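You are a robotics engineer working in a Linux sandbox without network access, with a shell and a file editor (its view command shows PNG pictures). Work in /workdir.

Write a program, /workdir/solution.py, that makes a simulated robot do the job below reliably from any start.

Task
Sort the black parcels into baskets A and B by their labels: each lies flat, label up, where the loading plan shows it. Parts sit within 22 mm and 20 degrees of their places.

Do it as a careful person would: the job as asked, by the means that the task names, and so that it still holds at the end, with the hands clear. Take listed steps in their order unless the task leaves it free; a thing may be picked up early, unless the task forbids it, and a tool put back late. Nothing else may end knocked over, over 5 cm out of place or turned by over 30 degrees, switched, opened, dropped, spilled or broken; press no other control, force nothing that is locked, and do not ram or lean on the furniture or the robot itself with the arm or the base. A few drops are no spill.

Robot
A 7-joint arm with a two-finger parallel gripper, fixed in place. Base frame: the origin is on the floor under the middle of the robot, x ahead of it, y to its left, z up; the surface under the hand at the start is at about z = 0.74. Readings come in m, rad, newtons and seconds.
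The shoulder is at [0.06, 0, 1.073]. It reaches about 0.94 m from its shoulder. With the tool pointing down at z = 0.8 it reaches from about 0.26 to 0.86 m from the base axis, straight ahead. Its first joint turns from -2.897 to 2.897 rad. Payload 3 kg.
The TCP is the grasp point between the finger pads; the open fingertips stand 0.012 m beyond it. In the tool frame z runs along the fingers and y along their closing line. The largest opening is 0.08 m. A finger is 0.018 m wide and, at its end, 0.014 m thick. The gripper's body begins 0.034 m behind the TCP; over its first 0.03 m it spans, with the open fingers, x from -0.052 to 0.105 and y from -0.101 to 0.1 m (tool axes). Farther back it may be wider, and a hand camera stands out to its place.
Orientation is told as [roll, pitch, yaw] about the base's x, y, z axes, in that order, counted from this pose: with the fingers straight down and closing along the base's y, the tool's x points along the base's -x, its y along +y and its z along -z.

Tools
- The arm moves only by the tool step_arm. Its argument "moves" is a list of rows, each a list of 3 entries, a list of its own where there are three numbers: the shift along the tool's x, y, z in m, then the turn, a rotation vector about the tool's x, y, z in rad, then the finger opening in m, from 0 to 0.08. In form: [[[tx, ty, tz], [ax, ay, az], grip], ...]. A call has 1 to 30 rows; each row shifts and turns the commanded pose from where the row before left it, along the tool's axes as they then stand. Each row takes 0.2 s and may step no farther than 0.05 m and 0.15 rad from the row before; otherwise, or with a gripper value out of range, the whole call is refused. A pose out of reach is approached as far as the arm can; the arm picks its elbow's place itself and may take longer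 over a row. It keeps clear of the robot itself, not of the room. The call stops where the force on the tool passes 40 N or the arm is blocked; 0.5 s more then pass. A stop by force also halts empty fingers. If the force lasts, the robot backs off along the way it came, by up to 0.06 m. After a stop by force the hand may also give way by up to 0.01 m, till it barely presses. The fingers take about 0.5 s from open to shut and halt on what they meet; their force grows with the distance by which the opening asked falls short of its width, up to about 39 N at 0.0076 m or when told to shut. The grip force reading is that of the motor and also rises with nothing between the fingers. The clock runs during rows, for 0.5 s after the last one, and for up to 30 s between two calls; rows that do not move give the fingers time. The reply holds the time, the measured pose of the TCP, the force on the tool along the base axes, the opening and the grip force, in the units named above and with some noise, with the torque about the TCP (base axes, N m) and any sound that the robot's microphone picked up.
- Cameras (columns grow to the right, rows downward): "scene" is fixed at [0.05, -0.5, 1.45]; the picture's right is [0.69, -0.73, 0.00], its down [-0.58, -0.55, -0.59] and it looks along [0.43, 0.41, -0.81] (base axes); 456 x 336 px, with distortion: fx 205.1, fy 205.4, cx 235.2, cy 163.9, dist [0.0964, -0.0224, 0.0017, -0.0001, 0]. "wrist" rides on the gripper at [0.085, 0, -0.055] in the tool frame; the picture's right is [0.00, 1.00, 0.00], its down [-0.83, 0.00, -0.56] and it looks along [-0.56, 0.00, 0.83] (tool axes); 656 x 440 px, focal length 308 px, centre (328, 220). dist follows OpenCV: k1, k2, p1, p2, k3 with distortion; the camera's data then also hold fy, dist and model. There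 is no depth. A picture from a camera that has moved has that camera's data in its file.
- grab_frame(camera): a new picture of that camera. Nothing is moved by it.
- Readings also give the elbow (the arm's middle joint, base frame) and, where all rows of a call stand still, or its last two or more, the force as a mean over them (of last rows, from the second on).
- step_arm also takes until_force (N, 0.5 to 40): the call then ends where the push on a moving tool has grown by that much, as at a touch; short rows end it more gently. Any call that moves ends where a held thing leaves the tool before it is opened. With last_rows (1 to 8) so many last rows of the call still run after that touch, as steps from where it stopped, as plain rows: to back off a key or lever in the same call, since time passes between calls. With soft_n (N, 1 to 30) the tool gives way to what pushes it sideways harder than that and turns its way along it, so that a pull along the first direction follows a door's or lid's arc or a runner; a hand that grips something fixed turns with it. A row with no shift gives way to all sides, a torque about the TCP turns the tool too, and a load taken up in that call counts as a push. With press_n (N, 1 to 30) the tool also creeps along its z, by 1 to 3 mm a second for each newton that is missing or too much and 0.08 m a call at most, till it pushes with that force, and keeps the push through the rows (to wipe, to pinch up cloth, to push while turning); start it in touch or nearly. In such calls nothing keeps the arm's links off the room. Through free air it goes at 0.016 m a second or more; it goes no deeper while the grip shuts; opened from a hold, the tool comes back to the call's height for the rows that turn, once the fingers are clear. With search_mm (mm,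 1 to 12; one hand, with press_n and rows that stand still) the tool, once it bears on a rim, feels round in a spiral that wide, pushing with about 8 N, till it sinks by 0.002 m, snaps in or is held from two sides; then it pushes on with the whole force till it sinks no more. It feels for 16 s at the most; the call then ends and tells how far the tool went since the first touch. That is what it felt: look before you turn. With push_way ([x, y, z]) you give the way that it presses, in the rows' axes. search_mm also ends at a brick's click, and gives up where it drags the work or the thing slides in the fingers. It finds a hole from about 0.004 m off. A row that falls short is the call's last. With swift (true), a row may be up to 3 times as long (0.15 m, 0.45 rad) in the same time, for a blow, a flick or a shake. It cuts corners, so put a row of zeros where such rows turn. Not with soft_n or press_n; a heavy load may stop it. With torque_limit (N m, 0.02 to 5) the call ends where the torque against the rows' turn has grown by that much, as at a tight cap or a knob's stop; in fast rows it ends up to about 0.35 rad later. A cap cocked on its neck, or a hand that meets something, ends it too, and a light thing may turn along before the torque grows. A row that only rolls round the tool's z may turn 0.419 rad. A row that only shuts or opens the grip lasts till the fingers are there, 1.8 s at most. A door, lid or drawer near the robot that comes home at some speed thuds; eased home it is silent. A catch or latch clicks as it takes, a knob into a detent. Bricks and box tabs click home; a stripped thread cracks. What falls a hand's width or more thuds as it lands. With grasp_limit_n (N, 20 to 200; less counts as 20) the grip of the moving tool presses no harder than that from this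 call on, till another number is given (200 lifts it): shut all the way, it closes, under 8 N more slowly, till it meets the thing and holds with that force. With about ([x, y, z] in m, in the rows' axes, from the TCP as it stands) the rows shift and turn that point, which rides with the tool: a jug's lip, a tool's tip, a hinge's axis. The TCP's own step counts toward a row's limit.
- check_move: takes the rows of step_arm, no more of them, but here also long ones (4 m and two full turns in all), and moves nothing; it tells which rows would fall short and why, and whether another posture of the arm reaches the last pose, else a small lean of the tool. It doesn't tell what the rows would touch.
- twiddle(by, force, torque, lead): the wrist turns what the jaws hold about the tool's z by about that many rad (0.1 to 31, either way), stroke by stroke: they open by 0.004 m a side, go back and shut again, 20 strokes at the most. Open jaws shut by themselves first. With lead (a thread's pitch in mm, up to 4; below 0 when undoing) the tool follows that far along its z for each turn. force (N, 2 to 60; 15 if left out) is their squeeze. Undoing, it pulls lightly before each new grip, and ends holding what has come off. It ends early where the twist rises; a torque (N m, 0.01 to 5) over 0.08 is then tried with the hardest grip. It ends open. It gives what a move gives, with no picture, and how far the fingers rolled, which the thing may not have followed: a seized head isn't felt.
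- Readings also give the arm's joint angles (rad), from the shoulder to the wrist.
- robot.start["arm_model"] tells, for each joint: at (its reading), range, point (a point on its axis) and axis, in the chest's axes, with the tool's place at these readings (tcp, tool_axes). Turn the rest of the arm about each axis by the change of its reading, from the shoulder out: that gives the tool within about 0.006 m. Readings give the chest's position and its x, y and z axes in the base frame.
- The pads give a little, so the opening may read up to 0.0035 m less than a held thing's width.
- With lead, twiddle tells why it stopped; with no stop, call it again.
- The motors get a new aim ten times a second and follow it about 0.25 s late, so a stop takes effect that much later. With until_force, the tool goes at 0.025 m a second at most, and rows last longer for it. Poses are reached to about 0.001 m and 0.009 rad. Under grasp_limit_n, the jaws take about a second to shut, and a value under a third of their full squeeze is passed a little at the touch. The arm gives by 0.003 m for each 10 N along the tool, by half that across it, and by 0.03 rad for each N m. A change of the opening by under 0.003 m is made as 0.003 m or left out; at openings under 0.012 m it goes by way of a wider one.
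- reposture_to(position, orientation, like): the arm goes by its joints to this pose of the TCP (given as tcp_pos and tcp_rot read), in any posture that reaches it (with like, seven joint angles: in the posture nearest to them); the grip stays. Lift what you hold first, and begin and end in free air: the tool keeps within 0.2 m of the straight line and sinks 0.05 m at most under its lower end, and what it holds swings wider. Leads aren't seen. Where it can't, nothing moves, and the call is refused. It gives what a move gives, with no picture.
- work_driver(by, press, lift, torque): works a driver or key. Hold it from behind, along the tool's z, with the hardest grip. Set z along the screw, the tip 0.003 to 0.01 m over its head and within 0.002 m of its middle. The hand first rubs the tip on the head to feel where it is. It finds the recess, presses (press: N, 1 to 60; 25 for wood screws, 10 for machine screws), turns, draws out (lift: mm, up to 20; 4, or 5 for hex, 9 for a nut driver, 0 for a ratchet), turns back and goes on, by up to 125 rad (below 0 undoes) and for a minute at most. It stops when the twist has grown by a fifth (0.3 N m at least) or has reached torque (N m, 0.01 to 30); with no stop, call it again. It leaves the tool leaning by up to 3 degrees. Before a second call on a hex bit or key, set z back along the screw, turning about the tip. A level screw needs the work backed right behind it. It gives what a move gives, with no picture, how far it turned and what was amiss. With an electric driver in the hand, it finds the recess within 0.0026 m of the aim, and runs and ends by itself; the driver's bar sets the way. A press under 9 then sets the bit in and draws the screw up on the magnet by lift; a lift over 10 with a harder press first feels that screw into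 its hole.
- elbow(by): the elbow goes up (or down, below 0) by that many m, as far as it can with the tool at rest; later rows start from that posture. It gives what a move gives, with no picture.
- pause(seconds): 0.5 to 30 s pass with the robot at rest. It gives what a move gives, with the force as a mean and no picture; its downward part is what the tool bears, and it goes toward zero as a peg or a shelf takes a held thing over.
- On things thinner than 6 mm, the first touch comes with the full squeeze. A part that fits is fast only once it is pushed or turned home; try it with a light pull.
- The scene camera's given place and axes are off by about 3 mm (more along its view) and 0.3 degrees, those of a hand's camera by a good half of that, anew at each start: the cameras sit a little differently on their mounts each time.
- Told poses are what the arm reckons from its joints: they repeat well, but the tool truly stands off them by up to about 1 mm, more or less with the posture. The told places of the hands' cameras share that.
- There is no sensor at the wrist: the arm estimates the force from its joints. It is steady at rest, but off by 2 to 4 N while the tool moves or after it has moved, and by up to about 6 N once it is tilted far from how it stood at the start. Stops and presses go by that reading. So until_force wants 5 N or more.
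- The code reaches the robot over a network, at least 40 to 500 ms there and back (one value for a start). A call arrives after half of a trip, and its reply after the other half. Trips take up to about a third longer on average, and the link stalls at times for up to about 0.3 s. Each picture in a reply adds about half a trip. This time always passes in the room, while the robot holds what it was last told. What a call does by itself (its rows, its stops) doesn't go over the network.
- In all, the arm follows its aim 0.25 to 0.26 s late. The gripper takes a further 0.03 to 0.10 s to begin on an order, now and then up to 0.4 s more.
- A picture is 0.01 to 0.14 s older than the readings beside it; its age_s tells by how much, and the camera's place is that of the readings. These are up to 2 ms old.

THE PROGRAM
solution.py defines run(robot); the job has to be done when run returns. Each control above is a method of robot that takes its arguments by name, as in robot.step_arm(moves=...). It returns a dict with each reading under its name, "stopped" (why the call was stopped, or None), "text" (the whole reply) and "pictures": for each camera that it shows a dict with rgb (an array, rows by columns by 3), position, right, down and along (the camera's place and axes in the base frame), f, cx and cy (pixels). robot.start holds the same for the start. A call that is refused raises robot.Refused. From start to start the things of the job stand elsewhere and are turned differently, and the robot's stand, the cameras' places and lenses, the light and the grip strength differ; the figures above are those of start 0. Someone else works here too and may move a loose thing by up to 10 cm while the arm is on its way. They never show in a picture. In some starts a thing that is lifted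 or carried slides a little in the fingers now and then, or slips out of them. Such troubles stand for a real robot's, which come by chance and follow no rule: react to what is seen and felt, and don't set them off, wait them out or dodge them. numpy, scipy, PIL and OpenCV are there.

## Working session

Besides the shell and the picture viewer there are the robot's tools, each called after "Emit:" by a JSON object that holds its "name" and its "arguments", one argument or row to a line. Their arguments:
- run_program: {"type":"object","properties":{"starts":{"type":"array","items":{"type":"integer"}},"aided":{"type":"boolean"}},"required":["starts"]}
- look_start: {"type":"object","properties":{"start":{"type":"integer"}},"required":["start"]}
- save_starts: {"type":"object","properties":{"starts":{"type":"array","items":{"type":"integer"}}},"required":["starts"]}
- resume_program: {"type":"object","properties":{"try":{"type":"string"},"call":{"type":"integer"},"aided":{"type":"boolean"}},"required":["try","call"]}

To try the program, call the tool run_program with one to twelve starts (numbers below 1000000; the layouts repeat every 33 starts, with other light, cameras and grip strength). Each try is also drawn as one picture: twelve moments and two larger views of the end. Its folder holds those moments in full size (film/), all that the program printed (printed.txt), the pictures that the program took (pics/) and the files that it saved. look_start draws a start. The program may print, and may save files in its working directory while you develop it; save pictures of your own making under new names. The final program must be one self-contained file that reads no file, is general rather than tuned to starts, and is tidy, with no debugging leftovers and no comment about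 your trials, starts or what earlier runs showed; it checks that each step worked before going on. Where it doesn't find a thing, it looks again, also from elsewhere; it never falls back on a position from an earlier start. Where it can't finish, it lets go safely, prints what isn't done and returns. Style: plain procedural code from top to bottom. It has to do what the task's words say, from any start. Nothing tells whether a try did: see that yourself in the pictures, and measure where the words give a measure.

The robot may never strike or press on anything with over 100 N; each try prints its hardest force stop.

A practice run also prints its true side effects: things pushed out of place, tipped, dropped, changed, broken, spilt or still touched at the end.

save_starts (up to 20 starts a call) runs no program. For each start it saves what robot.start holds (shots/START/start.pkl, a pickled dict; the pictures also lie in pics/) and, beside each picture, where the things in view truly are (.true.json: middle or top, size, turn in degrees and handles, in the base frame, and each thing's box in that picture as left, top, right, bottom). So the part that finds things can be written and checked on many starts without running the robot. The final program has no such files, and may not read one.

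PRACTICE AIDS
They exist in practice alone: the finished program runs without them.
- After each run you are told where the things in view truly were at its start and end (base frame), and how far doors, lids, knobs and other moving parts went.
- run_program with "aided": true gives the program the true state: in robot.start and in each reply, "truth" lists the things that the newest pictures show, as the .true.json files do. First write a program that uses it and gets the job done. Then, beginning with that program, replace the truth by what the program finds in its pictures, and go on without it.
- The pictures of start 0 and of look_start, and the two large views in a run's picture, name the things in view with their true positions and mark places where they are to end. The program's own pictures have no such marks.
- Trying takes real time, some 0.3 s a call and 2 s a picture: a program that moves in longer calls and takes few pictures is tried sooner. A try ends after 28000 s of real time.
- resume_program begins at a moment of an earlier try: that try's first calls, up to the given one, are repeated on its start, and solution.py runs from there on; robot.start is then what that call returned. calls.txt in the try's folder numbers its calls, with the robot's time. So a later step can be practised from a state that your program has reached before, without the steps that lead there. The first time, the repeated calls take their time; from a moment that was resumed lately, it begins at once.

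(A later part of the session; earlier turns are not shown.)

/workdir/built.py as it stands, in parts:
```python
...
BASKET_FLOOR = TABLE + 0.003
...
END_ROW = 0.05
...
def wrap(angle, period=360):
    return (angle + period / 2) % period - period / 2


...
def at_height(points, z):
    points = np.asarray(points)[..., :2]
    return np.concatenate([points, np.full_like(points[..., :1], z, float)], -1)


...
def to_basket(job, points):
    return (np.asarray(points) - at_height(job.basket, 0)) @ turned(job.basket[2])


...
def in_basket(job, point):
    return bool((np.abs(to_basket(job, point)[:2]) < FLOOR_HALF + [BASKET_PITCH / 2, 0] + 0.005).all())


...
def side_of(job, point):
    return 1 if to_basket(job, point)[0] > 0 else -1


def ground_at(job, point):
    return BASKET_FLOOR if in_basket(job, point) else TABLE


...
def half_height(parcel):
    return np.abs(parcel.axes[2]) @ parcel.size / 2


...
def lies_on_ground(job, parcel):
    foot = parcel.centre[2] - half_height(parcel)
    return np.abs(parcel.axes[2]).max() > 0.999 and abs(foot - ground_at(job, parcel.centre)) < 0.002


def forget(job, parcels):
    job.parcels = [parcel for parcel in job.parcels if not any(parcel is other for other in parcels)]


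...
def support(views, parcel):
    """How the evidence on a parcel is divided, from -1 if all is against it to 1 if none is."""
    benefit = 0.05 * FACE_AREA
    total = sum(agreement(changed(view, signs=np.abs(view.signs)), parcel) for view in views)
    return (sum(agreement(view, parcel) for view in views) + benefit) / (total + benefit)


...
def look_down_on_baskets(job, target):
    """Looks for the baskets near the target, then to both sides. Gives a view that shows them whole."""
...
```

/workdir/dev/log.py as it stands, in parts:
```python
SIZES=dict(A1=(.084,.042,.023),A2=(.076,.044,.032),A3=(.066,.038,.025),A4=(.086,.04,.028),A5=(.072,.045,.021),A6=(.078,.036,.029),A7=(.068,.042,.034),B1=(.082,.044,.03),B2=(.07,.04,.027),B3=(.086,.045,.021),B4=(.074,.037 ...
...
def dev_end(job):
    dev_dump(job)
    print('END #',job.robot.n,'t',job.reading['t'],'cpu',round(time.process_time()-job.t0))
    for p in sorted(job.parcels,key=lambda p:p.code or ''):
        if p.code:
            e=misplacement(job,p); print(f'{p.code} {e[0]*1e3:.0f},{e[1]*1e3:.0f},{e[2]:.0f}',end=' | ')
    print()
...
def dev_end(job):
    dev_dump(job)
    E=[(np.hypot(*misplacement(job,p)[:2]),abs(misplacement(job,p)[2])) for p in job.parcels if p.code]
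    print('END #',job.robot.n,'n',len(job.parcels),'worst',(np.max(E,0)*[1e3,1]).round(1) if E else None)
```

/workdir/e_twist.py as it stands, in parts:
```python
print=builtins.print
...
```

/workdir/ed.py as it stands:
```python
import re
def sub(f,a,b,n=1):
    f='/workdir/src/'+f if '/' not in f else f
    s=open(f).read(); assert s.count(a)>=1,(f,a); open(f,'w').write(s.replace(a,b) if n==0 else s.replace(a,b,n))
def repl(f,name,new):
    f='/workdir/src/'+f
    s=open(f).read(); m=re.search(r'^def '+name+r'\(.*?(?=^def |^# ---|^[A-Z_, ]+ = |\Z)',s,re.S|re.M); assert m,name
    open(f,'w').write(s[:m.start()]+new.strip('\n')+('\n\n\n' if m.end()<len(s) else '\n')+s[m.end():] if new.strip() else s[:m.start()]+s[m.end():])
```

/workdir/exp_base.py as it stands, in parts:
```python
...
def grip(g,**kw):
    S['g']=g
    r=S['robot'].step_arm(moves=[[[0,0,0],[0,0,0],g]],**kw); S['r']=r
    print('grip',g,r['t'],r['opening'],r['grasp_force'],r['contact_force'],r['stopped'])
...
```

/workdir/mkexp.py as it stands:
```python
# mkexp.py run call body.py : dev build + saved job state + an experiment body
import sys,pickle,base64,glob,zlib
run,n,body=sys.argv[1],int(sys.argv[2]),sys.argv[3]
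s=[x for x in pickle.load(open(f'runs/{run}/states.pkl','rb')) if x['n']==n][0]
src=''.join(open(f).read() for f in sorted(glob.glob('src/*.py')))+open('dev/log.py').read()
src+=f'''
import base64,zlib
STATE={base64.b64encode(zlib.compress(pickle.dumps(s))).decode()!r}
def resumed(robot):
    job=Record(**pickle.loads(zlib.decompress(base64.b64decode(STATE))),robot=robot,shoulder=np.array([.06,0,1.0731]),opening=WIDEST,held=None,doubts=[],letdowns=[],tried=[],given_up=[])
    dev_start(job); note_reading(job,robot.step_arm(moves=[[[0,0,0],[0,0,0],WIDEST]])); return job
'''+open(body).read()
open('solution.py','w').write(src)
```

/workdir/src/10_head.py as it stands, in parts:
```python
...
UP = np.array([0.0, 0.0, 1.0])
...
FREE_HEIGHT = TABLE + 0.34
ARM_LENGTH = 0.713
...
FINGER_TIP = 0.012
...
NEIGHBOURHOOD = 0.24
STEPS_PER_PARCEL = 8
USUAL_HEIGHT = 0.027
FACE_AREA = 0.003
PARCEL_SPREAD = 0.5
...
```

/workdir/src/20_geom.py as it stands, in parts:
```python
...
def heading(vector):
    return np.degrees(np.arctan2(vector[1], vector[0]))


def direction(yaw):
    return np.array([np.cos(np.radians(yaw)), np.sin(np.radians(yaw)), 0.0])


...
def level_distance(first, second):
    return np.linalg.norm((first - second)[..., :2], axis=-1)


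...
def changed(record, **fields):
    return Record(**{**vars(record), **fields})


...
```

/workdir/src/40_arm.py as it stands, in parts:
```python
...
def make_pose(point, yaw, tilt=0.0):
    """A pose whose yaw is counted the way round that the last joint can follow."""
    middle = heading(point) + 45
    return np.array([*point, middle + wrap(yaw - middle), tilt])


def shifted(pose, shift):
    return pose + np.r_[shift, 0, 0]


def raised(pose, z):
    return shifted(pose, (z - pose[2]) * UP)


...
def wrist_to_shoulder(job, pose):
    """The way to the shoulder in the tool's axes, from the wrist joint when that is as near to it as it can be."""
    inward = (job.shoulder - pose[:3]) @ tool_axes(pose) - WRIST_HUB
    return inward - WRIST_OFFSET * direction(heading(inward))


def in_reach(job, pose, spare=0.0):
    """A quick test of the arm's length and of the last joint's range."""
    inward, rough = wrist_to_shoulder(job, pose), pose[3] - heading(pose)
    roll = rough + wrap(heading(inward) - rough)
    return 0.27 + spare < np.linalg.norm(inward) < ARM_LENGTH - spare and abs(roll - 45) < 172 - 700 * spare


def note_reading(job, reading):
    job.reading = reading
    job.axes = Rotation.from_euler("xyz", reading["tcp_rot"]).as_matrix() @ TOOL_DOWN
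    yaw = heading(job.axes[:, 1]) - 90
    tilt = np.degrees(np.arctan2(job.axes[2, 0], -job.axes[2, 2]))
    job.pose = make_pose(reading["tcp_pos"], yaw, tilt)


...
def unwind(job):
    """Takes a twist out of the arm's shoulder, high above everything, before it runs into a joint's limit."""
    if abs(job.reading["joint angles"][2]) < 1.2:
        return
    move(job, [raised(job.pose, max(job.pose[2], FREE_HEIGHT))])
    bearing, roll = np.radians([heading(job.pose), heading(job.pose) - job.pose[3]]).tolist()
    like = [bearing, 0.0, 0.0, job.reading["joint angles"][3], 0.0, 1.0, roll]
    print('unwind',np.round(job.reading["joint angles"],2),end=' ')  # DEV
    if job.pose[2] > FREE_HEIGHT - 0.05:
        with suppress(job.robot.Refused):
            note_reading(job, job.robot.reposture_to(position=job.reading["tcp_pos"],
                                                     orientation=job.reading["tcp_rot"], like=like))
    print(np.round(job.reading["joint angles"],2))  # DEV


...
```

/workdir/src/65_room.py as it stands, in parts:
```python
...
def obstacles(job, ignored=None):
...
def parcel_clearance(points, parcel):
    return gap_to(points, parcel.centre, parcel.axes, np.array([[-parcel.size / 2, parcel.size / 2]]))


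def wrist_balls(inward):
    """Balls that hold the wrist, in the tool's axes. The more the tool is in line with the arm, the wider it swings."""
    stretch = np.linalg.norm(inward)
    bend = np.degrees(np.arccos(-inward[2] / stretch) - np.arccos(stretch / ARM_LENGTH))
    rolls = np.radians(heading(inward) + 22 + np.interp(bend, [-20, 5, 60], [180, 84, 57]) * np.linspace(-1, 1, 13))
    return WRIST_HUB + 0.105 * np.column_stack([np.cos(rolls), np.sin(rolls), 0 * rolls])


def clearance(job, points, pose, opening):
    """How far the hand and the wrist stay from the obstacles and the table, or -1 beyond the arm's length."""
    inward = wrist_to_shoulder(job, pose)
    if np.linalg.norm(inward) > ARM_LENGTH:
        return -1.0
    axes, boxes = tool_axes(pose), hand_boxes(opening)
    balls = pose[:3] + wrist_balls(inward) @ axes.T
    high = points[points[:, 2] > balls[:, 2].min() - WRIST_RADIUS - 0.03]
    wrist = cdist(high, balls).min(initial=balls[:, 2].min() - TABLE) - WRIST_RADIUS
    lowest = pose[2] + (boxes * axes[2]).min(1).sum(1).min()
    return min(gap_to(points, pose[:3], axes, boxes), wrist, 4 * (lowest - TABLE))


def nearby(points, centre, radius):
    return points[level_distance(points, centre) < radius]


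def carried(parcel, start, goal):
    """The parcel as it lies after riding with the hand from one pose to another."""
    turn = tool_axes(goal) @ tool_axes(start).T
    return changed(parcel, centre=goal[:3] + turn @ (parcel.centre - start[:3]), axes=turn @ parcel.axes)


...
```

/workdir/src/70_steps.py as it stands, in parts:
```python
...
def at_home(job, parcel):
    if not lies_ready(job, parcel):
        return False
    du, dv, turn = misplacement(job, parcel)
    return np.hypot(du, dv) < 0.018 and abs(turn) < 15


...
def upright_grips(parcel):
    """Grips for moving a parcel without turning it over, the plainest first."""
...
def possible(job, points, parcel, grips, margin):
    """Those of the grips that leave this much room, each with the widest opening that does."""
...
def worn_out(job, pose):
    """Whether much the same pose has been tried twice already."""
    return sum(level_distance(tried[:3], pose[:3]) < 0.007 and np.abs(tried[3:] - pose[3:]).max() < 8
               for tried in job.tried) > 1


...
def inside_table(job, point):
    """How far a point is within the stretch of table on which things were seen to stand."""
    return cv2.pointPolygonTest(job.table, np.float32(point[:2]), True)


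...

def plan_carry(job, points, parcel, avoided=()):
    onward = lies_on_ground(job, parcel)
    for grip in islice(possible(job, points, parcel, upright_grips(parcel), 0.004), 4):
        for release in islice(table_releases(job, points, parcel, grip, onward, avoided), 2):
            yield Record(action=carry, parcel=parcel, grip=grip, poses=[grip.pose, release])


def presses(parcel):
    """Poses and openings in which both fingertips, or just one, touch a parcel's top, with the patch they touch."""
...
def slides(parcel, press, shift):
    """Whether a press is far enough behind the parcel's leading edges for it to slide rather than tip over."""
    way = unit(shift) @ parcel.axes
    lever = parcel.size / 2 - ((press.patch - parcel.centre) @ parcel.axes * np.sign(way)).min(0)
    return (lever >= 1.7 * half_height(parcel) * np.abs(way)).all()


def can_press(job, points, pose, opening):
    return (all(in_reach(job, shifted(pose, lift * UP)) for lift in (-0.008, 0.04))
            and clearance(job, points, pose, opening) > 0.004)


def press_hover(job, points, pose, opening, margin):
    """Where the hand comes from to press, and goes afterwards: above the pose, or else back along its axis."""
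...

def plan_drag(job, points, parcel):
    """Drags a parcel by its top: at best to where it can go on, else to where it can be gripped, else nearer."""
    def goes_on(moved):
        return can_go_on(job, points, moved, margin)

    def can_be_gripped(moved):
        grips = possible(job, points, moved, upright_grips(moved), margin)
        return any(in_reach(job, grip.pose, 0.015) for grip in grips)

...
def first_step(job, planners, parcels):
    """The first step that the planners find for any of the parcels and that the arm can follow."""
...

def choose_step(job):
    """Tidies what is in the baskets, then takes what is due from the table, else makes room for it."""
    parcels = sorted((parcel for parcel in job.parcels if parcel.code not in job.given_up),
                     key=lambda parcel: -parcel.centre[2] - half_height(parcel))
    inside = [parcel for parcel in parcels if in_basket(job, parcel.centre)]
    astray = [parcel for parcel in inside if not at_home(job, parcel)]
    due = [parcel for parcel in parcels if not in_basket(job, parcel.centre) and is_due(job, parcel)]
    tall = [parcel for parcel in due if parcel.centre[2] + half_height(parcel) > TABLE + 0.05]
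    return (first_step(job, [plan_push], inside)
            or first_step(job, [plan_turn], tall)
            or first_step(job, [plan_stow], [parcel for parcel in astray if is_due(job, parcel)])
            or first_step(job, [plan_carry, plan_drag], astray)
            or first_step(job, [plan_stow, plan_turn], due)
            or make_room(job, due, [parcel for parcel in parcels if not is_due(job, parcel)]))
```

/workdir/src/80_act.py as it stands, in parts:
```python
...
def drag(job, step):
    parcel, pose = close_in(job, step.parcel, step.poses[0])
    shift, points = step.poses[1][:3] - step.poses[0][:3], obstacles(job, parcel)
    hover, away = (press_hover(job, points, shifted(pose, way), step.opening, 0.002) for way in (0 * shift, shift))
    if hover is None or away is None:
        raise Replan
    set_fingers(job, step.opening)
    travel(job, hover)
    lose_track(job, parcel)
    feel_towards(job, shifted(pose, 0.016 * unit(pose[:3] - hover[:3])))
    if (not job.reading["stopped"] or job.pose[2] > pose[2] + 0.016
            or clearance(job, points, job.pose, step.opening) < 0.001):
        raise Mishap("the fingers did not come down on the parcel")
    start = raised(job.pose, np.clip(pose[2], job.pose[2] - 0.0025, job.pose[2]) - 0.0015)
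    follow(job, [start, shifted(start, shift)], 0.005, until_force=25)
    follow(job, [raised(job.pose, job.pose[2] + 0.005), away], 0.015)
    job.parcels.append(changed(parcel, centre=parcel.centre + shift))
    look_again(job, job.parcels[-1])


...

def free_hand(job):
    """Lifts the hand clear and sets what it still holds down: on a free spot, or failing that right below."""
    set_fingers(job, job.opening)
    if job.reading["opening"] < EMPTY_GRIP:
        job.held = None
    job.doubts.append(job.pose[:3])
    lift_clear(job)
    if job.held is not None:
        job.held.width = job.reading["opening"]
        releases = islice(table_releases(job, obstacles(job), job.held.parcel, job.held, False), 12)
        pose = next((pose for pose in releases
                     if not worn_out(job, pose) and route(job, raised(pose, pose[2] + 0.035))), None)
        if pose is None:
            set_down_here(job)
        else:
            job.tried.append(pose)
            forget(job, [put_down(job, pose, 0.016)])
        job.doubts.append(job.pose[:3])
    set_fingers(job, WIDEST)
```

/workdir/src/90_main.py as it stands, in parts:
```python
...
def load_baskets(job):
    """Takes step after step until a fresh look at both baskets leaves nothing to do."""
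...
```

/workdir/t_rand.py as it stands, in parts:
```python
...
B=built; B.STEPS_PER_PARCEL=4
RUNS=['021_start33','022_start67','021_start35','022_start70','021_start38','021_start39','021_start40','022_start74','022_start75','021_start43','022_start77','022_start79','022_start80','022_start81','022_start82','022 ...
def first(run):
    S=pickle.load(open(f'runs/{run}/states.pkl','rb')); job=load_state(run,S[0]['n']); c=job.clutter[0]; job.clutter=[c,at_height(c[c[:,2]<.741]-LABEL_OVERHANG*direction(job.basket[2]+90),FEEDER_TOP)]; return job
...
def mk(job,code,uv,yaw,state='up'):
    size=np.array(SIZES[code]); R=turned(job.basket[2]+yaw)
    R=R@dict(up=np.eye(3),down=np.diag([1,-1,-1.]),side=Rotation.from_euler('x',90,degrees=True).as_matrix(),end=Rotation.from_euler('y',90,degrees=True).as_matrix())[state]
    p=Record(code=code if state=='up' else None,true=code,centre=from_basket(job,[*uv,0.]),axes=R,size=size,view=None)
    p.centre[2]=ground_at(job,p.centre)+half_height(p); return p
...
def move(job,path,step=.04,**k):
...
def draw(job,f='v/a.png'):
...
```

```bash
cd /workdir && cp -r src src_bak5 && python3 - <<'E'
from ed import *
repl('70_steps.py','plan_drag','''
def can_be_gripped(job, points, parcel, margin):
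    grips = possible(job, points, parcel, upright_grips(parcel), margin)
    return any(in_reach(job, grip.pose, 0.015) for grip in grips)


def can_visit(job, points, pose, opening):
    return can_press(job, points, pose, opening) and press_hover(job, points, pose, opening, 0.004) is not None


def plan_twist(job, points, parcel):
    """Turns a parcel that lies across a basket, with a fingertip on each end of its top, until it can be gripped."""
    if not in_basket(job, parcel.centre) or abs(parcel.axes[2, 0]) > 0.2:
        return
    points, opening = nearby(points, parcel.centre, 0.35), 0.68 * parcel.size[0]
    top = parcel.centre + (half_height(parcel) + FINGER_TIP) * UP
    gap = min(parcel_clearance(points, parcel), 0.003) - 0.003
    for skew, side in product((0, 15, -15), (90, -90)):
        pose = make_pose(top, heading(parcel.axes[:, 0]) + side + skew)
        for turn in (50, -50, 35, -35, 65, -65, 20, -20) if can_visit(job, points, pose, opening) else ():
            way = np.linspace(pose + [0, 0, 0, turn, 0], pose, 7)
            if (can_visit(job, points, way[0], opening)
                    and all(can_press(job, points, passed, opening)
                            and parcel_clearance(points, carried(parcel, pose, passed)) > gap for passed in way)
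                    and can_be_gripped(job, points, carried(parcel, pose, way[0]), 0.005)):
                yield Record(action=drag, parcel=parcel, opening=opening, poses=[pose, way[0]])


def plan_drag(job, points, parcel):
    """Drags a parcel by its top: at best to where it can go on, else be gripped, else be twisted, else nearer."""
    def can_be_twisted(moved):
        return any(plan_twist(job, points, moved))

    def is_nearer(moved):
        return level_distance(moved.centre, goal.centre) < level_distance(parcel.centre, goal.centre) - 0.025

    def can_lie_at(centre):
        return parcel_clearance(points, changed(parcel, centre=centre)) > gap

    points, margin = nearby(points, parcel.centre, 0.5), 0.005 if in_basket(job, parcel.centre) else 0.012
    touches = (press for press in presses(parcel) if can_visit(job, points, press.pose, press.opening))
    touches = list(islice((press for press in touches if not worn_out(job, press.pose)), 120))
    ends = [changed(parcel, centre=parcel.centre + length * direction(job.basket[2] + yaw))
            for length, yaw in product(DRAG_LENGTHS, range(0, 360, 15))]
    gap = min(parcel_clearance(points, parcel), 0.006) - 0.002
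    ends = [end for end in ends if touches and inside_table(job, end.centre) > 0 and can_lie_at(end.centre)]
    hopes = [*(partial(test, job, points, margin=margin) for test in (can_go_on, can_be_gripped)), can_be_twisted]
    goal = next((end for will_do, end in product(hopes, ends) if will_do(end)), parcel)
    for steady, will_do, end in product((True, False), [*hopes, is_nearer], ends):
        shifts = np.linspace(end.centre - parcel.centre, 0, int(level_distance(end.centre, parcel.centre) / 0.02) + 3)
        suitable = [press for press in touches if slides(parcel, press, shifts[0]) == steady]
        if suitable and will_do(end) and all(can_lie_at(parcel.centre + shift) for shift in shifts):
            for press in suitable:
                way = [shifted(press.pose, shift) for shift in shifts]
                if (all(can_press(job, points, pose, press.opening) for pose in way)
                        and can_visit(job, points, way[0], press.opening)):
                    yield Record(action=drag, parcel=parcel, opening=press.opening, poses=[press.pose, way[0]])
                    break
''')
sub('10_head.py','STEPS_PER_PARCEL = 8\n','STEPS_PER_PARCEL = 8\nDRAG_LENGTHS = (0.02, 0.035, 0.05, 0.07, 0.09, 0.12, 0.15, 0.19, 0.24)\n')
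sub('70_steps.py','[plan_carry, plan_drag], astray','[plan_carry, plan_twist, plan_drag], astray')
sub('80_act.py','''    shift, points = step.poses[1][:3] - step.poses[0][:3], obstacles(job, parcel)
    hover, away = (press_hover(job, points, shifted(pose, way), step.opening, 0.002) for way in (0 * shift, shift))
''','''    stroke, points = step.poses[1] - step.poses[0], obstacles(job, parcel)
    hover, away = (press_hover(job, points, press, step.opening, 0.002) for press in (pose, pose + stroke))
''')
sub('80_act.py','[start, shifted(start, shift)]','[start, start + stroke]')
sub('80_act.py','job.parcels.append(changed(parcel, centre=parcel.centre + shift))','job.parcels.append(carried(parcel, pose, pose + stroke))')
# reach model and retreat
sub('65_room.py','np.arccos(stretch / ARM_LENGTH))','np.arccos(min(stretch / ARM_LENGTH, 1)))')
sub('65_room.py','''    if np.linalg.norm(inward) > ARM_LENGTH:
''','''    if np.linalg.norm(inward) > max(ARM_LENGTH, np.linalg.norm(wrist_to_shoulder(job, job.pose)) + 0.001):
''')
repl('40_arm.py','unwind','''
def retreat(job):
    """Rises above everything, draws a stretched arm in and takes any twist out of its shoulder."""
    high = raised(job.pose, max(job.pose[2], FREE_HEIGHT))
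    move(job, [high])
    if np.linalg.norm(wrist_to_shoulder(job, high)) > ARM_LENGTH - 0.02:
        move(job, [shifted(high, -0.1 * direction(heading(high)))])
    bearing, roll = np.radians([heading(job.pose), heading(job.pose) - job.pose[3]]).tolist()
    like = [bearing, 0.0, 0.0, job.reading["joint angles"][3], 0.0, 1.0, roll]
    print('unwind',np.round(job.reading["joint angles"],2),end=' ')  # DEV
    if job.pose[2] > FREE_HEIGHT - 0.05:
        with suppress(job.robot.Refused):
            note_reading(job, job.robot.reposture_to(position=job.reading["tcp_pos"],
                                                     orientation=job.reading["tcp_rot"], like=like))
    print(np.round(job.reading["joint angles"],2))  # DEV


def unwind(job):
    """Retreats before the shoulder's twist runs into a joint's limit."""
    if abs(job.reading["joint angles"][2]) > 1.2:
        retreat(job)
''')
sub('90_main.py','''            move(job, [raised(job.pose, max(job.pose[2], FREE_HEIGHT))])
            unwind(job)
''','''            retreat(job)
''')
sub('90_main.py','''                free_hand(job)
                upset = False
''','''                free_hand(job)
                retreat(job)
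                upset = False
''')
E
grep -n "def heading" -A6 src/20_geom.py
cat > t_inb.py <<'E'
# a parcel dropped at random into a partly loaded basket
from t_rand import *
B.retreat=lambda j:None; B.STEPS_PER_PARCEL=2
def drop(seed):
    rng=np.random.default_rng(seed); job=first(RUNS[seed%len(RUNS)]); job.parcels=[]
    for c in CODES: job.places[c].size=np.array(SIZES[c])
    job.given_up=[]; order=sorted(rng.permutation(CODES),key=lambda c:(abs(job.places[c].v)<.05)+rng.random()*1.3)
    k=rng.integers(0,10); home=[]
    for c in order:
        pl=job.places[c]
        ends=[o for o in CODES if abs(job.places[o].u-pl.u)<.03 and abs(job.places[o].v)>.05]
        if len(home)<k and (abs(pl.v)>.05 or all(e in home for e in ends)):
            home.append(c); mate=[o for o in CODES if o!=c and abs(job.places[o].u-pl.u)<.03 and o not in home]
            job.parcels.append(mk(job,str(c),(pl.u,pl.v+(.011*np.sign(pl.v) if abs(pl.v)<.05 and mate else 0)),0))
    c=str(rng.choice([c for c in CODES if c not in home])); st=str(rng.choice(['up','up','up','down','side']))
    P=obstacles(job)
    for t in range(2000):
        uv=np.array([rng.choice([-1,1])*.1225+rng.uniform(-.08,.08),rng.normal()*.05]); yaw=rng.uniform(-180,180)
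        p=mk(job,c,uv,yaw,st)
        if abs(uv[1])<.11 and parcel_clearance(P,p)>.001: break
    job.parcels.append(p); job.note=f'{c} {st} {(uv*1e3).round()} {round(yaw%180)} home {len(home)}'; job.c=c
    return job
class Done(Exception): pass
old=B.choose_step
def choose(job):
    p=[p for p in job.parcels if p.true==job.c]
    if p and (not in_basket(job,p[0].centre) or at_home(job,p[0])): raise Done
    s=old(job)
    if s is None: raise Done
    return s
B.choose_step=choose
def one(seed,show=False):
    cv2.setNumThreads(1); job=drop(seed); job.log=[]; job.rows=0; out=io.StringIO(); t=time.time()
    if show: draw(job)
    with contextlib.redirect_stdout(out),contextlib.suppress(Done): B.load_baskets(job)
    p=[p for p in job.parcels if p.true==job.c]; ok=bool(p) and (not in_basket(job,p[0].centre) or at_home(job,p[0]))
    print(seed,'ok' if ok else 'FAIL',job.note,job.log[:9],round(time.time()-t),flush=True)
    if show: print(out.getvalue()); draw(job,'v/b.png')
    return ok
if __name__=='__main__':
    if len(sys.argv)==2: one(int(sys.argv[1]),True)
    else:
        with mp.Pool(2) as p: R=p.map(one,range(int(sys.argv[1]),int(sys.argv[2])),1)
        print('failed',R.count(False),'of',len(R))
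E
OMP_NUM_THREADS=1 timeout 570 python3 t_inb.py 0 60
```

```text
8:def heading(vector):
9-    return np.degrees(np.arctan2(vector[1], vector[0]))
10-
11-
12-def direction(yaw):
13-    return np.array([np.cos(np.radians(yaw)), np.sin(np.radians(yaw)), 0.0])
14-
1 ok A6 up [87. 11.] 169 home 5 ['stow'] 1
2 ok B3 side [93. 39.] 170 home 2 ['drag', 'carry'] 2
0 ok B4 up [104. -37.] 173 home 5 ['drag', 'stow'] 5
4 ok B6 up [126.  11.] 158 home 4 ['stow'] 1
5 ok A5 up [-170.  -20.] 110 home 9 ['drag', 'carry'] 10
6 ok B5 up [-151.   15.] 139 home 6 ['carry'] 1
7 ok A4 side [-104.   14.] 13 home 4 ['carry'] 1
8 ok A3 side [102.  18.] 6 home 4 ['carry'] 1
9 ok A6 down [-76. -73.] 22 home 9 ['drag', 'carry'] 14
10 ok B5 up [-153.   32.] 6 home 6 ['drag', 'stow'] 7
11 ok B5 up [137. -23.] 109 home 6 ['carry'] 1
12 ok B3 side [146. -36.] 147 home 1 ['carry'] 1
13 ok B6 up [-126.  -27.] 154 home 3 ['stow'] 1
14 ok B5 side [110.  21.] 11 home 2 ['carry'] 1
3 FAIL A3 up [156. -44.] 58 home 9 [] 41
16 ok B6 side [-113.   11.] 50 home 0 ['carry'] 1
17 ok B6 up [-158.    4.] 173 home 7 ['carry'] 1
18 ok B4 down [103.  35.] 39 home 5 ['drag', 'carry'] 12
19 ok B2 down [-78.  -9.] 166 home 3 ['carry'] 1
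20 ok A6 up [131.   2.] 73 home 2 ['drag', 'carry'] 2
21 ok A1 down [-81.  79.] 155 home 1 ['drag', 'carry'] 16
22 FAIL A5 up [-91.  29.] 156 home 8 [] 33
15 FAIL B3 up [100. -31.] 89 home 9 [] 69
23 ok B6 side [142.  -6.] 125 home 4 ['drag', 'carry'] 11
25 ok A6 up [-94.  39.] 2 home 2 ['drag', 'stow'] 6
26 ok A5 down [143. -62.] 137 home 7 ['drag', 'carry'] 9
27 ok B6 up [98.  3.] 15 home 2 ['stow'] 1
28 ok A4 up [118.   9.] 9 home 5 ['carry'] 1
29 ok A6 side [-124.   15.] 94 home 3 ['drag', 'carry'] 1
30 ok B3 up [95. -6.] 41 home 5 ['carry'] 1
31 ok A4 down [-97.  26.] 46 home 9 ['drag', 'carry'] 7
24 ok A6 side [-194.   14.] 84 home 8 ['drag', 'drag', 'carry'] 41
33 ok A3 up [-160.   30.] 14 home 7 [] 0
34 FAIL A5 up [171.  19.] 151 home 9 [] 19
35 ok A5 up [154. -21.] 91 home 6 ['carry'] 1
36 ok B3 up [-134.  -29.] 31 home 7 ['carry'] 1
37 ok A4 side [104.   9.] 94 home 1 ['drag', 'carry'] 1
32 FAIL B4 up [-72. -18.] 58 home 8 [] 52
39 ok B5 down [-162.   17.] 100 home 1 ['carry'] 1
40 ok A6 up [103. -26.] 130 home 4 ['drag', 'stow'] 8
41 ok B4 up [79. -9.] 136 home 6 ['drag', 'stow'] 4
42 ok B4 down [117.  18.] 56 home 1 ['drag', 'carry'] 3
38 ok B3 up [88. 24.] 98 home 7 ['drag', 'drag', 'carry'] 52
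43 ok B6 up [164.   0.] 123 home 4 ['drag', 'drag', 'carry'] 38
44 FAIL A3 down [56. 30.] 73 home 9 ['drag'] 53
46 ok A5 up [-160.  -37.] 155 home 7 ['drag', 'stow'] 7
47 ok A6 up [163.  35.] 160 home 5 ['drag', 'stow'] 7
48 ok A1 up [146. -34.] 137 home 3 ['carry'] 1
45 ok A2 up [-90. -50.] 72 home 4 ['drag', 'drag', 'carry'] 43
49 ok A4 up [-80. -12.] 138 home 5 ['drag', 'stow'] 4
51 ok B3 up [-113.  -45.] 20 home 4 ['drag', 'stow'] 7
50 ok B6 down [-165.  -39.] 161 home 4 ['drag', 'carry'] 11
53 ok A3 side [123.  -7.] 177 home 2 ['carry'] 1
52 ok A4 side [-78. -27.] 67 home 0 ['drag', 'drag', 'carry'] 46
54 ok B4 up [-115.  -46.] 81 home 4 ['drag', 'drag', 'carry'] 55
56 ok B3 up [-137.    2.] 120 home 3 ['drag', 'carry'] 3
55 FAIL B5 up [-157.   22.] 46 home 9 [] 31
58 ok A4 up [101.   6.] 98 home 1 ['drag', 'carry'] 2
57 ok B6 side [127.  33.] 85 home 7 ['drag', 'drag', 'carry'] 30
59 ok B2 side [147. -69.] 22 home 1 ['drag', 'carry'] 15
failed 7 of 60
```

```bash
cd /workdir && cat > t_inb_draw.py <<'E'
from t_inb import *
ims=[]
for s in map(int,sys.argv[1:]):
    draw(drop(s),'v/t.png'); im=cv2.imread('v/t.png')[280:620,440:960].copy(); cv2.putText(im,str(s),(5,15),0,.6,(255,0,0),2); ims.append(im)
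while len(ims)%3: ims.append(ims[0]*0+255)
cv2.imwrite('v/a.png',np.vstack([np.hstack(ims[i:i+3]) for i in range(0,len(ims),3)]))
E
OMP_NUM_THREADS=1 python3 t_inb_draw.py 3 22 15 34 32 44 55
```

```text
(no output)
```

View /workdir/v/a.png

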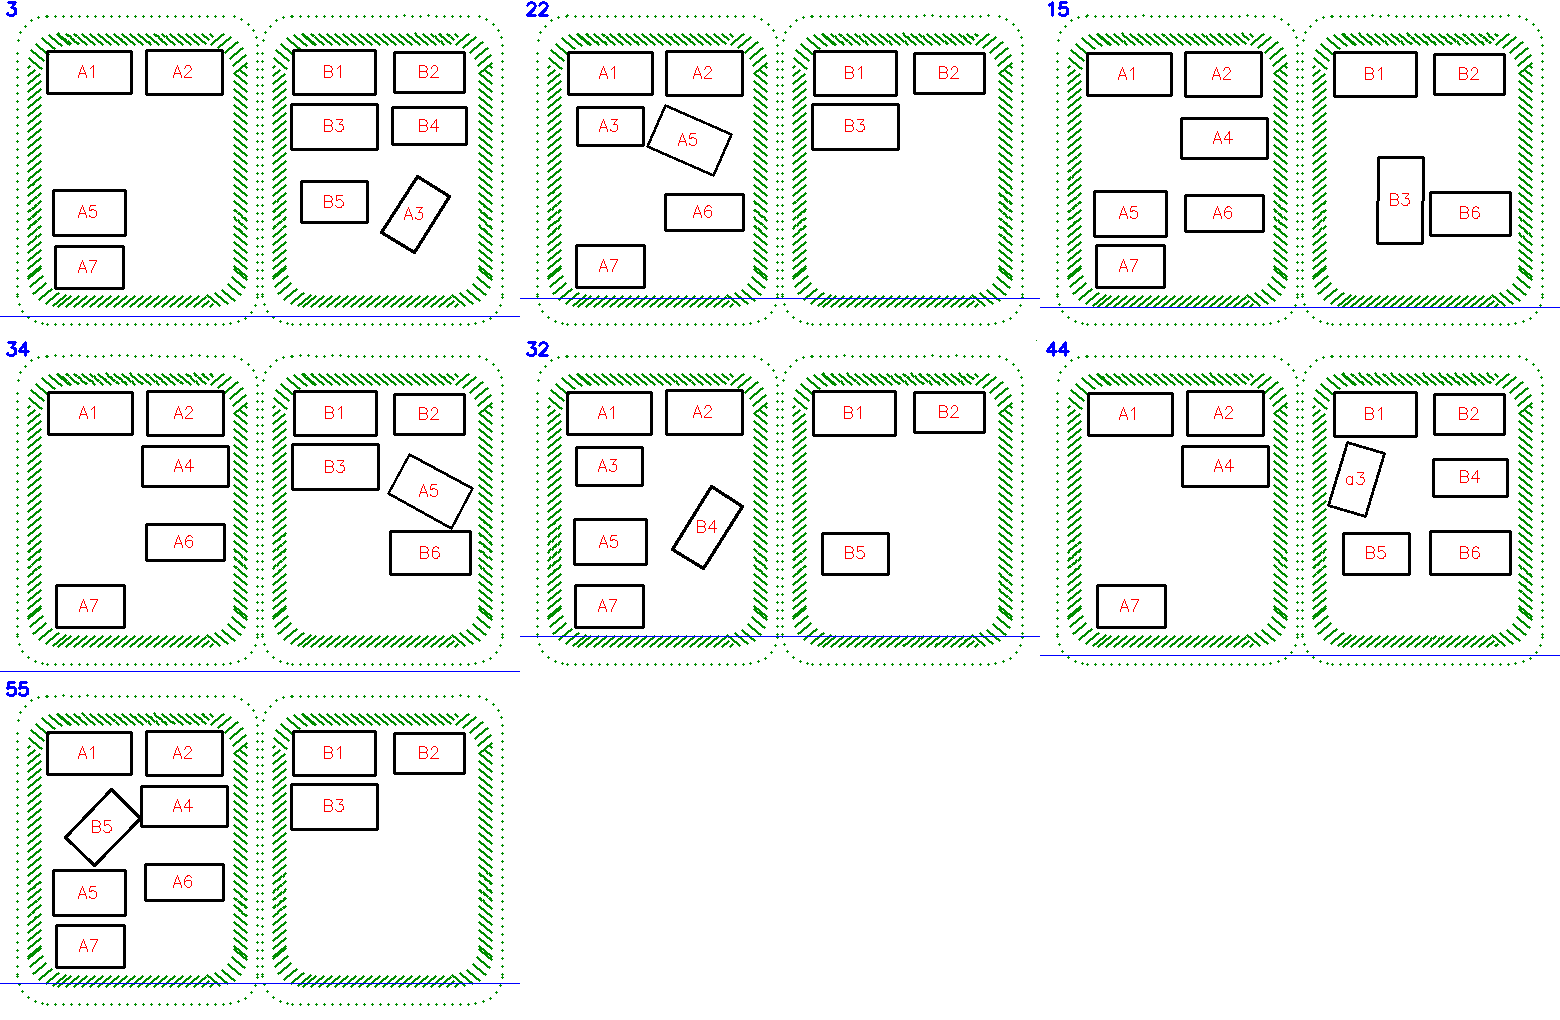

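```bash
cd /workdir && python3 - <<'E'
from ed import *
sub('70_steps.py','''def choose_step(job):
''','''def free_stray(job, astray):
    """Moves a parcel that lies wrongly in a basket, or else unloads one of those that hem it in."""
    planners = [plan_carry, plan_twist, plan_drag]
    step = first_step(job, planners, astray)
    for stray in astray:
        around = [parcel for parcel in job.parcels if at_home(job, parcel) and abs(job.places[parcel.code].v) < END_ROW
                  and side_of(job, parcel.centre) == side_of(job, stray.centre)]
        unloaded = changed(job)
        forget(unloaded, around)
        if step is None and around and first_step(unloaded, planners, [stray]):
            step = first_step(job, [plan_carry], sorted(around, key=lambda one: level_distance(one.centre, stray.centre)))
    return step


def choose_step(job):
''')
sub('70_steps.py','first_step(job, [plan_carry, plan_twist, plan_drag], astray)\n','free_stray(job, astray)\n')
sub('70_steps.py','''            step = first_step(job, [plan_carry], sorted(around, key=lambda one: level_distance(one.centre, stray.centre)))
''','''            around.sort(key=lambda parcel: level_distance(parcel.centre, stray.centre))
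            step = first_step(job, [plan_carry], around)
''')
s=open('t_inb.py').read()
s=s.replace("""    job.parcels.append(p); job.note""","""    if seed>=1000:
        for t in range(4000):
            uv=np.array([rng.choice([-1,1])*.1225+rng.uniform(-.06,.06),rng.normal()*.045]); yaw=rng.uniform(-180,180)
            p=mk(job,c,uv,yaw,'up' if st=='side' else st); z0=p.centre[2]
            if abs(uv[1])>.1 or parcel_clearance(obstacles(changed(job,parcels=[])),p)<.001 or parcel_clearance(P,p)>-.006: continue
            over=[o for o in job.parcels if (np.abs((at_height(p.centre,o.centre[2])-o.centre)@o.axes)<o.size/2+.008).all()]
            if not over:
                o=min(job.parcels,key=lambda o:level_distance(o.centre,p.centre)); w=(o.centre-p.centre)@p.axes/p.size; k=np.abs(w[:2]).argmax(); d=p.axes[:,k]*np.sign(w[k])
                p.axes=Rotation.from_rotvec(np.cross(d,UP)*np.radians(rng.uniform(18,35))).as_matrix()@p.axes
            p.centre[2]=.84
            while parcel_clearance(P,p)>.001 and p.centre[2]-half_height(p)>BASKET_FLOOR+.001: p.centre[2]-=.001
            if p.centre[2]<.805 and (over or p.centre[2]-half_height(p)<BASKET_FLOOR+.008): st+=' on' if over else ' lean'; break
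    job.parcels.append(p); job.note""").replace("k=rng.integers(0,10)","k=rng.integers(0,10) if seed<1000 else rng.integers(3,13)")
s=s.replace("range(int(sys.argv[1]),int(sys.argv[2])),1)","range(int(sys.argv[1]),int(sys.argv[2])) if len(sys.argv)==3 else list(map(int,sys.argv[1:])),1)")
open('t_inb.py','w').write(s)
E
OMP_NUM_THREADS=1 timeout 570 python3 t_inb.py 3 22 15 34 32 44 55
```

```text
22 FAIL A5 up [-91.  29.] 156 home 8 [] 38
3 FAIL A3 up [156. -44.] 58 home 9 [] 43
34 FAIL A5 up [171.  19.] 151 home 9 [] 20
15 FAIL B3 up [100. -31.] 89 home 9 [] 93
32 FAIL B4 up [-72. -18.] 58 home 8 [] 80
55 FAIL B5 up [-157.   22.] 46 home 9 [] 29
44 FAIL A3 down [56. 30.] 73 home 9 ['drag'] 52
failed 7 of 7
```

```bash
cd /workdir && OMP_NUM_THREADS=1 timeout 570 python3 t_inb.py 1000 1050
```

```text
1000 ok B5 down on [-120.   44.] 68 home 8 ['drag', 'carry'] 2
1002 ok A3 down on [-104.   68.] 63 home 4 ['carry'] 1
1003 ok A7 up on [-71. -17.] 33 home 5 ['drag', 'carry'] 1
1004 ok B6 up on [-89.  42.] 58 home 5 ['drag', 'carry'] 2
1005 ok A6 up lean [-120.   -7.] 29 home 7 ['carry'] 1
1001 ok B6 down lean [-140.  -85.] 31 home 4 ['drag', 'carry'] 9
1007 FAIL B6 down lean [-72.   7.] 101 home 7 [] 50
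1008 ok B3 up lean [-117.  -64.] 7 home 6 ['drag', 'carry'] 12
1006 FAIL B3 down lean [-101.   -6.] 104 home 6 ['drag'] 86
1009 ok A3 side on [ 71. -52.] 77 home 9 ['drag', 'carry'] 28
1011 ok B5 up lean [116.  53.] 106 home 7 ['drag', 'carry'] 15
1012 ok A6 down on [-106.   74.] 23 home 4 ['drag', 'carry'] 2
1010 ok A3 side on [75. 76.] 48 home 6 ['drag', 'carry'] 28
1014 ok B3 up on [-120.   42.] 113 home 11 ['carry'] 1
1015 ok A6 down lean [-121.    1.] 44 home 6 ['carry'] 1
1016 ok A4 up on [77. 32.] 117 home 8 ['drag', 'carry'] 2
1017 ok A5 up on [89. 69.] 129 home 6 ['carry'] 1
1018 ok A4 up lean [-120.   40.] 68 home 9 ['carry'] 1
1019 ok B6 side on [-124.   23.] 159 home 7 ['carry'] 1
1020 ok B3 up on [-151.  -26.] 125 home 10 ['drag', 'carry'] 2
1013 FAIL B3 up lean [151.  41.] 69 home 3 [] 23
1022 ok B6 down on [-163.  -70.] 56 home 6 ['drag', 'carry'] 2
1023 ok A6 up on [-154.  -43.] 74 home 6 ['drag', 'carry'] 2
1024 ok B3 up on [146. -31.] 48 home 8 ['drag', 'carry'] 3
1025 ok A3 side on [139.  48.] 178 home 9 ['drag', 'carry'] 3
1026 ok A4 up on [109. -37.] 75 home 6 ['drag', 'carry'] 2
1021 ok B3 up on [173. -27.] 60 home 11 ['drag', 'carry'] 21
1027 ok B6 up lean [125.  56.] 36 home 3 ['drag', 'carry'] 8
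1029 ok A5 side on [152.   8.] 100 home 12 ['carry'] 1
1028 ok B6 down on [-167.  -35.] 8 home 7 ['drag', 'carry'] 13
1031 ok A6 side on [-161.  -75.] 106 home 3 ['drag', 'carry'] 18
1030 ok A4 up on [138.  72.] 24 home 5 ['drag', 'carry'] 24
1032 ok A3 up on [140.  46.] 44 home 10 ['carry'] 1
1034 ok A3 up on [-110.   23.] 5 home 9 ['carry'] 1
1035 ok B4 up on [137. -32.] 9 home 10 ['carry'] 1
1033 ok B4 down on [ 70. -58.] 42 home 6 ['drag', 'carry'] 7
1036 ok B3 up on [-127.  -49.] 101 home 10 ['drag', 'carry'] 9
1038 ok B6 up on [-129.  -43.] 43 home 11 ['carry'] 1
1039 ok B6 up on [-152.  -76.] 147 home 4 ['drag', 'carry'] 7
1040 ok B3 up on [145. -29.] 122 home 6 ['drag', 'carry'] 1
1041 ok A3 up on [140. -45.] 38 home 7 ['carry'] 1
1042 ok B5 up on [145.  71.] 180 home 5 ['drag', 'carry'] 3
1043 ok A3 up on [151.  15.] 61 home 11 ['carry'] 1
1037 ok A7 side on [162.  97.] 175 home 4 ['drag', 'carry'] 22
1045 ok A6 down lean [-125.  -23.] 11 home 8 ['carry'] 1
1046 ok B5 up on [118.  44.] 153 home 7 ['carry'] 1
1047 ok A4 up lean [-77.  43.] 93 home 4 ['drag', 'carry'] 11
1048 ok A5 up on [-95.  34.] 108 home 8 ['carry'] 1
1049 ok B5 up on [-135.  -54.] 133 home 10 ['carry'] 1
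1044 ok A4 down on [139. -71.] 75 home 9 ['drag', 'drag', 'carry'] 70
failed 3 of 50
```

```bash
cd /workdir && python3 - <<'E'
from ed import *
sub('70_steps.py','step = first_step(job, [plan_carry], around)','step = first_step(job, [plan_carry, plan_drag], around)')
sub('70_steps.py','''    return (first_step(job, [plan_push], inside)
''','''    return (first_step(job, [plan_push], astray)
''')
sub('70_steps.py','''            or free_stray(job, astray)
''','''            or free_stray(job, astray)
            or first_step(job, [plan_push], inside)
''')
sub('70_steps.py','''    def is_nearer(moved):
''','''    def falls_flat(moved):
        return not lies_on_ground(job, parcel) and parcel_clearance(points, moved) > max(gap + 0.005, 0.003)

    def is_nearer(moved):
''')
sub('70_steps.py','[*hopes, is_nearer]','[*hopes, is_nearer, falls_flat]')
sub('70_steps.py','"""Drags a parcel by its top: at best to where it can go on, else be gripped, else be twisted, else nearer."""','''"""Drags a parcel by its top to where it can go on, be gripped or be twisted, else nearer or off its support."""''')
s=open('t_inb.py').read()
s=s.replace("""    s=old(job)
""","""    for q in job.parcels:
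        if q.true==job.c and not lies_on_ground(job,q) and parcel_clearance(obstacles(job,q),q)>.003:
            k=np.abs(q.axes[2]).argmax(); q.axes=Rotation.align_vectors([np.sign(q.axes[2,k])*UP],[q.axes[:,k]])[0].as_matrix()@q.axes
            z=q.centre[2]; q.centre[2]=ground_at(job,q.centre)+half_height(q)
            while parcel_clearance(obstacles(job,q),q)<0 and q.centre[2]<z: q.centre[2]+=.001
    s=old(job)
""")
open('t_inb.py','w').write(s)
E
OMP_NUM_THREADS=1 timeout 1500 python3 t_inb.py 3 22 15 34 32 44 55 1006 1007 1013
```

```text
3 FAIL A3 up [156. -44.] 58 home 9 [] 105
22 ok A5 up [-91.  29.] 156 home 8 ['drag', 'drag', 'drag', 'carry', 'drag', 'stow'] 106
34 ok A5 up [171.  19.] 151 home 9 ['drag', 'carry', 'drag', 'stow'] 107
15 ok B3 up [100. -31.] 89 home 9 ['drag', 'carry', 'drag', 'drag', 'stow'] 295
44 FAIL A3 down [56. 30.] 73 home 9 ['drag'] 103
32 ok B4 up [-72. -18.] 58 home 8 ['drag', 'carry', 'drag', 'push', 'drag', 'drag', 'drag', 'carry'] 299
1006 ok B3 down lean [-101.   -6.] 104 home 6 ['drag', 'drag', 'drag', 'carry'] 62
Still running in the background as job /tmp/bash_jobs.1000/ba40e5b0f9ff (pid 10574).
```

```bash
cd /workdir && sleep 100; cat /tmp/bash_jobs.1000/ba40e5b0f9ff/stdout | tail -4; cat > t_x.py <<'E'
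from t_inb import *
job=drop(3); p=job.parcels[-1]
q=lambda q:(*(to_basket(job,q[:3])*1e3).round().astype(int).tolist(),round(wrap(q[3]-job.basket[2])),round(q[4]))
around=[o for o in job.parcels if o.code in('B3','B4','B5')]
un=changed(job); forget(un,around); t=time.time()
s=first_step(un,[plan_carry,plan_twist,plan_drag],[p]); print(s and [q(x) for x in s.poses],time.time()-t)
for o in around:
    s=first_step(job,[plan_carry,plan_drag],[o]); print(o.code,s and (s.action.__name__,[q(x) for x in s.poses]),time.time()-t)
E
OMP_NUM_THREADS=1 python3 t_x.py
```

```text
44 FAIL A3 down [56. 30.] 73 home 9 ['drag'] 103
32 ok B4 up [-72. -18.] 58 home 8 ['drag', 'carry', 'drag', 'push', 'drag', 'drag', 'drag', 'carry'] 299
1006 ok B3 down lean [-101.   -6.] 104 home 6 ['drag', 'drag', 'drag', 'carry'] 62
55 FAIL B5 up [-157.   22.] 46 home 9 [] 126
[(155, -44, 783, 150, 39), (160, -25, 783, 150, 39)] 9.496912240982056
B3 None 19.365596532821655
B4 None 36.23442053794861
B5 None 68.82094955444336
```

```bash
cd /workdir && cat /tmp/bash_jobs.1000/ba40e5b0f9ff/stdout | tail -4; python3 - <<'E'
from ed import *
sub('70_steps.py','def plan_carry(job, points, parcel, avoided=()):','def plan_carry(job, points, parcel, avoided=(), margin=0.004):')
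sub('70_steps.py','islice(possible(job, points, parcel, upright_grips(parcel), 0.004), 4)','islice(possible(job, points, parcel, upright_grips(parcel), margin), 4)')
sub('70_steps.py','first_step(job, [plan_carry, plan_drag], around)','first_step(job, [partial(plan_carry, margin=0.0015), plan_drag], around)')
s=open('t_inb.py').read()
s=s.replace("(pl.u,pl.v+(.011*np.sign(pl.v) if abs(pl.v)<.05 and mate else 0))","(pl.u,pl.v+((.011 if mate else -.005)*np.sign(pl.v) if abs(pl.v)<.05 else 0))")
open('t_inb.py','w').write(s)
E
OMP_NUM_THREADS=1 timeout 570 python3 t_inb.py 3 44 55 22
```

```text
32 ok B4 up [-72. -18.] 58 home 8 ['drag', 'carry', 'drag', 'push', 'drag', 'drag', 'drag', 'carry'] 299
1006 ok B3 down lean [-101.   -6.] 104 home 6 ['drag', 'drag', 'drag', 'carry'] 62
55 FAIL B5 up [-157.   22.] 46 home 9 [] 126
1013 ok B3 up lean [151.  41.] 69 home 3 ['drag', 'drag', 'drag', 'carry'] 84
3 ok A3 up [156. -44.] 58 home 9 ['carry', 'drag', 'carry'] 86
44 ok A3 down [56. 30.] 73 home 9 ['drag', 'carry', 'drag', 'drag', 'carry'] 123
22 ok A5 up [-91.  29.] 156 home 8 ['drag', 'drag', 'drag', 'carry', 'drag', 'stow'] 193
55 ok B5 up [-157.   22.] 46 home 9 ['carry', 'drag', 'stow', 'carry', 'drag', 'stow'] 248
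failed 0 of 4
```

```bash
cd /workdir && kill -- -$(cat /tmp/bash_jobs.1000/ba40e5b0f9ff/pid) 2>/dev/null; tail -2 /tmp/bash_jobs.1000/ba40e5b0f9ff/stdout; cat > e_cont.py <<'E'
def run(robot):
    job=resumed(robot)
    load_baskets(job); free_hand(job); look_down_on_baskets(job, job.basket); dev_end(job)
    print('Not in', sorted(set(job.places)-{p.code for p in job.parcels if at_home(job,p)}))
E
python3 mkexp.py 028_start114 179 e_cont.py
```

```text
55 FAIL B5 up [-157.   22.] 46 home 9 [] 126
1013 ok B3 up lean [151.  41.] 69 home 3 ['drag', 'drag', 'drag', 'carry'] 84
```

Emit:
{"name": "resume_program", "arguments": {
  "try": "028_start114",
  "call": 178
}}

```text
start 114: the program ran to its end; ended at 1629 s after 841 calls; force stops 0; side effects: none; picture: runs/030_start114/film.png
truly, at the start (base frame, m): route parcel middle [0.708, -0.414, 0.752], turned 90.0 degrees; route parcel middle [0.425, 0.27, 0.756], turned -80.0 degrees; route parcel middle [0.378, -0.316, 0.753], turned -6.0 degrees; route parcel middle [0.68, 0.476, 0.754], turned 72.0 degrees; route parcel middle [0.427, -0.52, 0.751], turned -65.0 degrees; route parcel middle [0.649, 0.352, 0.755], turned -168.0 degrees; route parcel middle [0.654, -0.317, 0.757], turned -175.0 degrees; route parcel middle [0.328, 0.448, 0.755], turned 29.0 degrees; route parcel middle [0.34, 0.33, 0.754], turned 4.0 degrees; route parcel middle [0.555, -0.389, 0.75], turned -79.0 degrees; route parcel middle [0.523, 0.423, 0.753], turned -8.0 degrees; route parcel middle [0.501, 0.313, 0.755], turned -94.0 degrees; route parcel middle [0.352, -0.379, 0.752], turned -176.0 degrees; double basket middle [0.45, -0.03, 0.785], turned -90.0 degrees; loading plan middle [0.72,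 0.057, 0.873], turned -91.0 degrees
truly, at the end (base frame, m): route parcel middle [0.546, 0.143, 0.755], turned -90.0 degrees; route parcel middle [0.544, 0.047, 0.759], turned -89.0 degrees; route parcel middle [0.475, 0.141, 0.756], turned -90.0 degrees; route parcel middle [0.49, 0.052, 0.757], turned -90.0 degrees; route parcel middle [0.406, 0.14, 0.754], turned -90.0 degrees; route parcel middle [0.423, 0.046, 0.758], turned -90.0 degrees; route parcel middle [0.352, 0.141, 0.76], turned -90.0 degrees; route parcel middle [0.545, -0.104, 0.758], turned -90.0 degrees; route parcel middle [0.545, -0.2, 0.757], turned -89.0 degrees; route parcel middle [0.491, -0.105, 0.754], turned -90.0 degrees; route parcel middle [0.477, -0.199, 0.756], turned -90.0 degrees; route parcel middle [0.423, -0.104, 0.759], turned -89.0 degrees; route parcel middle [0.408, -0.199, 0.755], turned -90.0 degrees; double basket middle [0.45, -0.03, 0.785], turned -90.0 degrees; loading plan middle [0.72, 0.057, 0.873], turned -91.0 degrees
truly, parts that move: brown mailer right inner wall turns from 90 (shut) to 0 (open) degrees: 0 at the start, 0 to 0 on the way, 0 at the end
Trying again: a move ended early (stopped in row 6: the held thing left the tool; the comm
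Trying again: a move ended early (stopped in row 12: the held thing left the tool; the com
END # 840 n 13 worst [11.3  0.9]
Not in []
```

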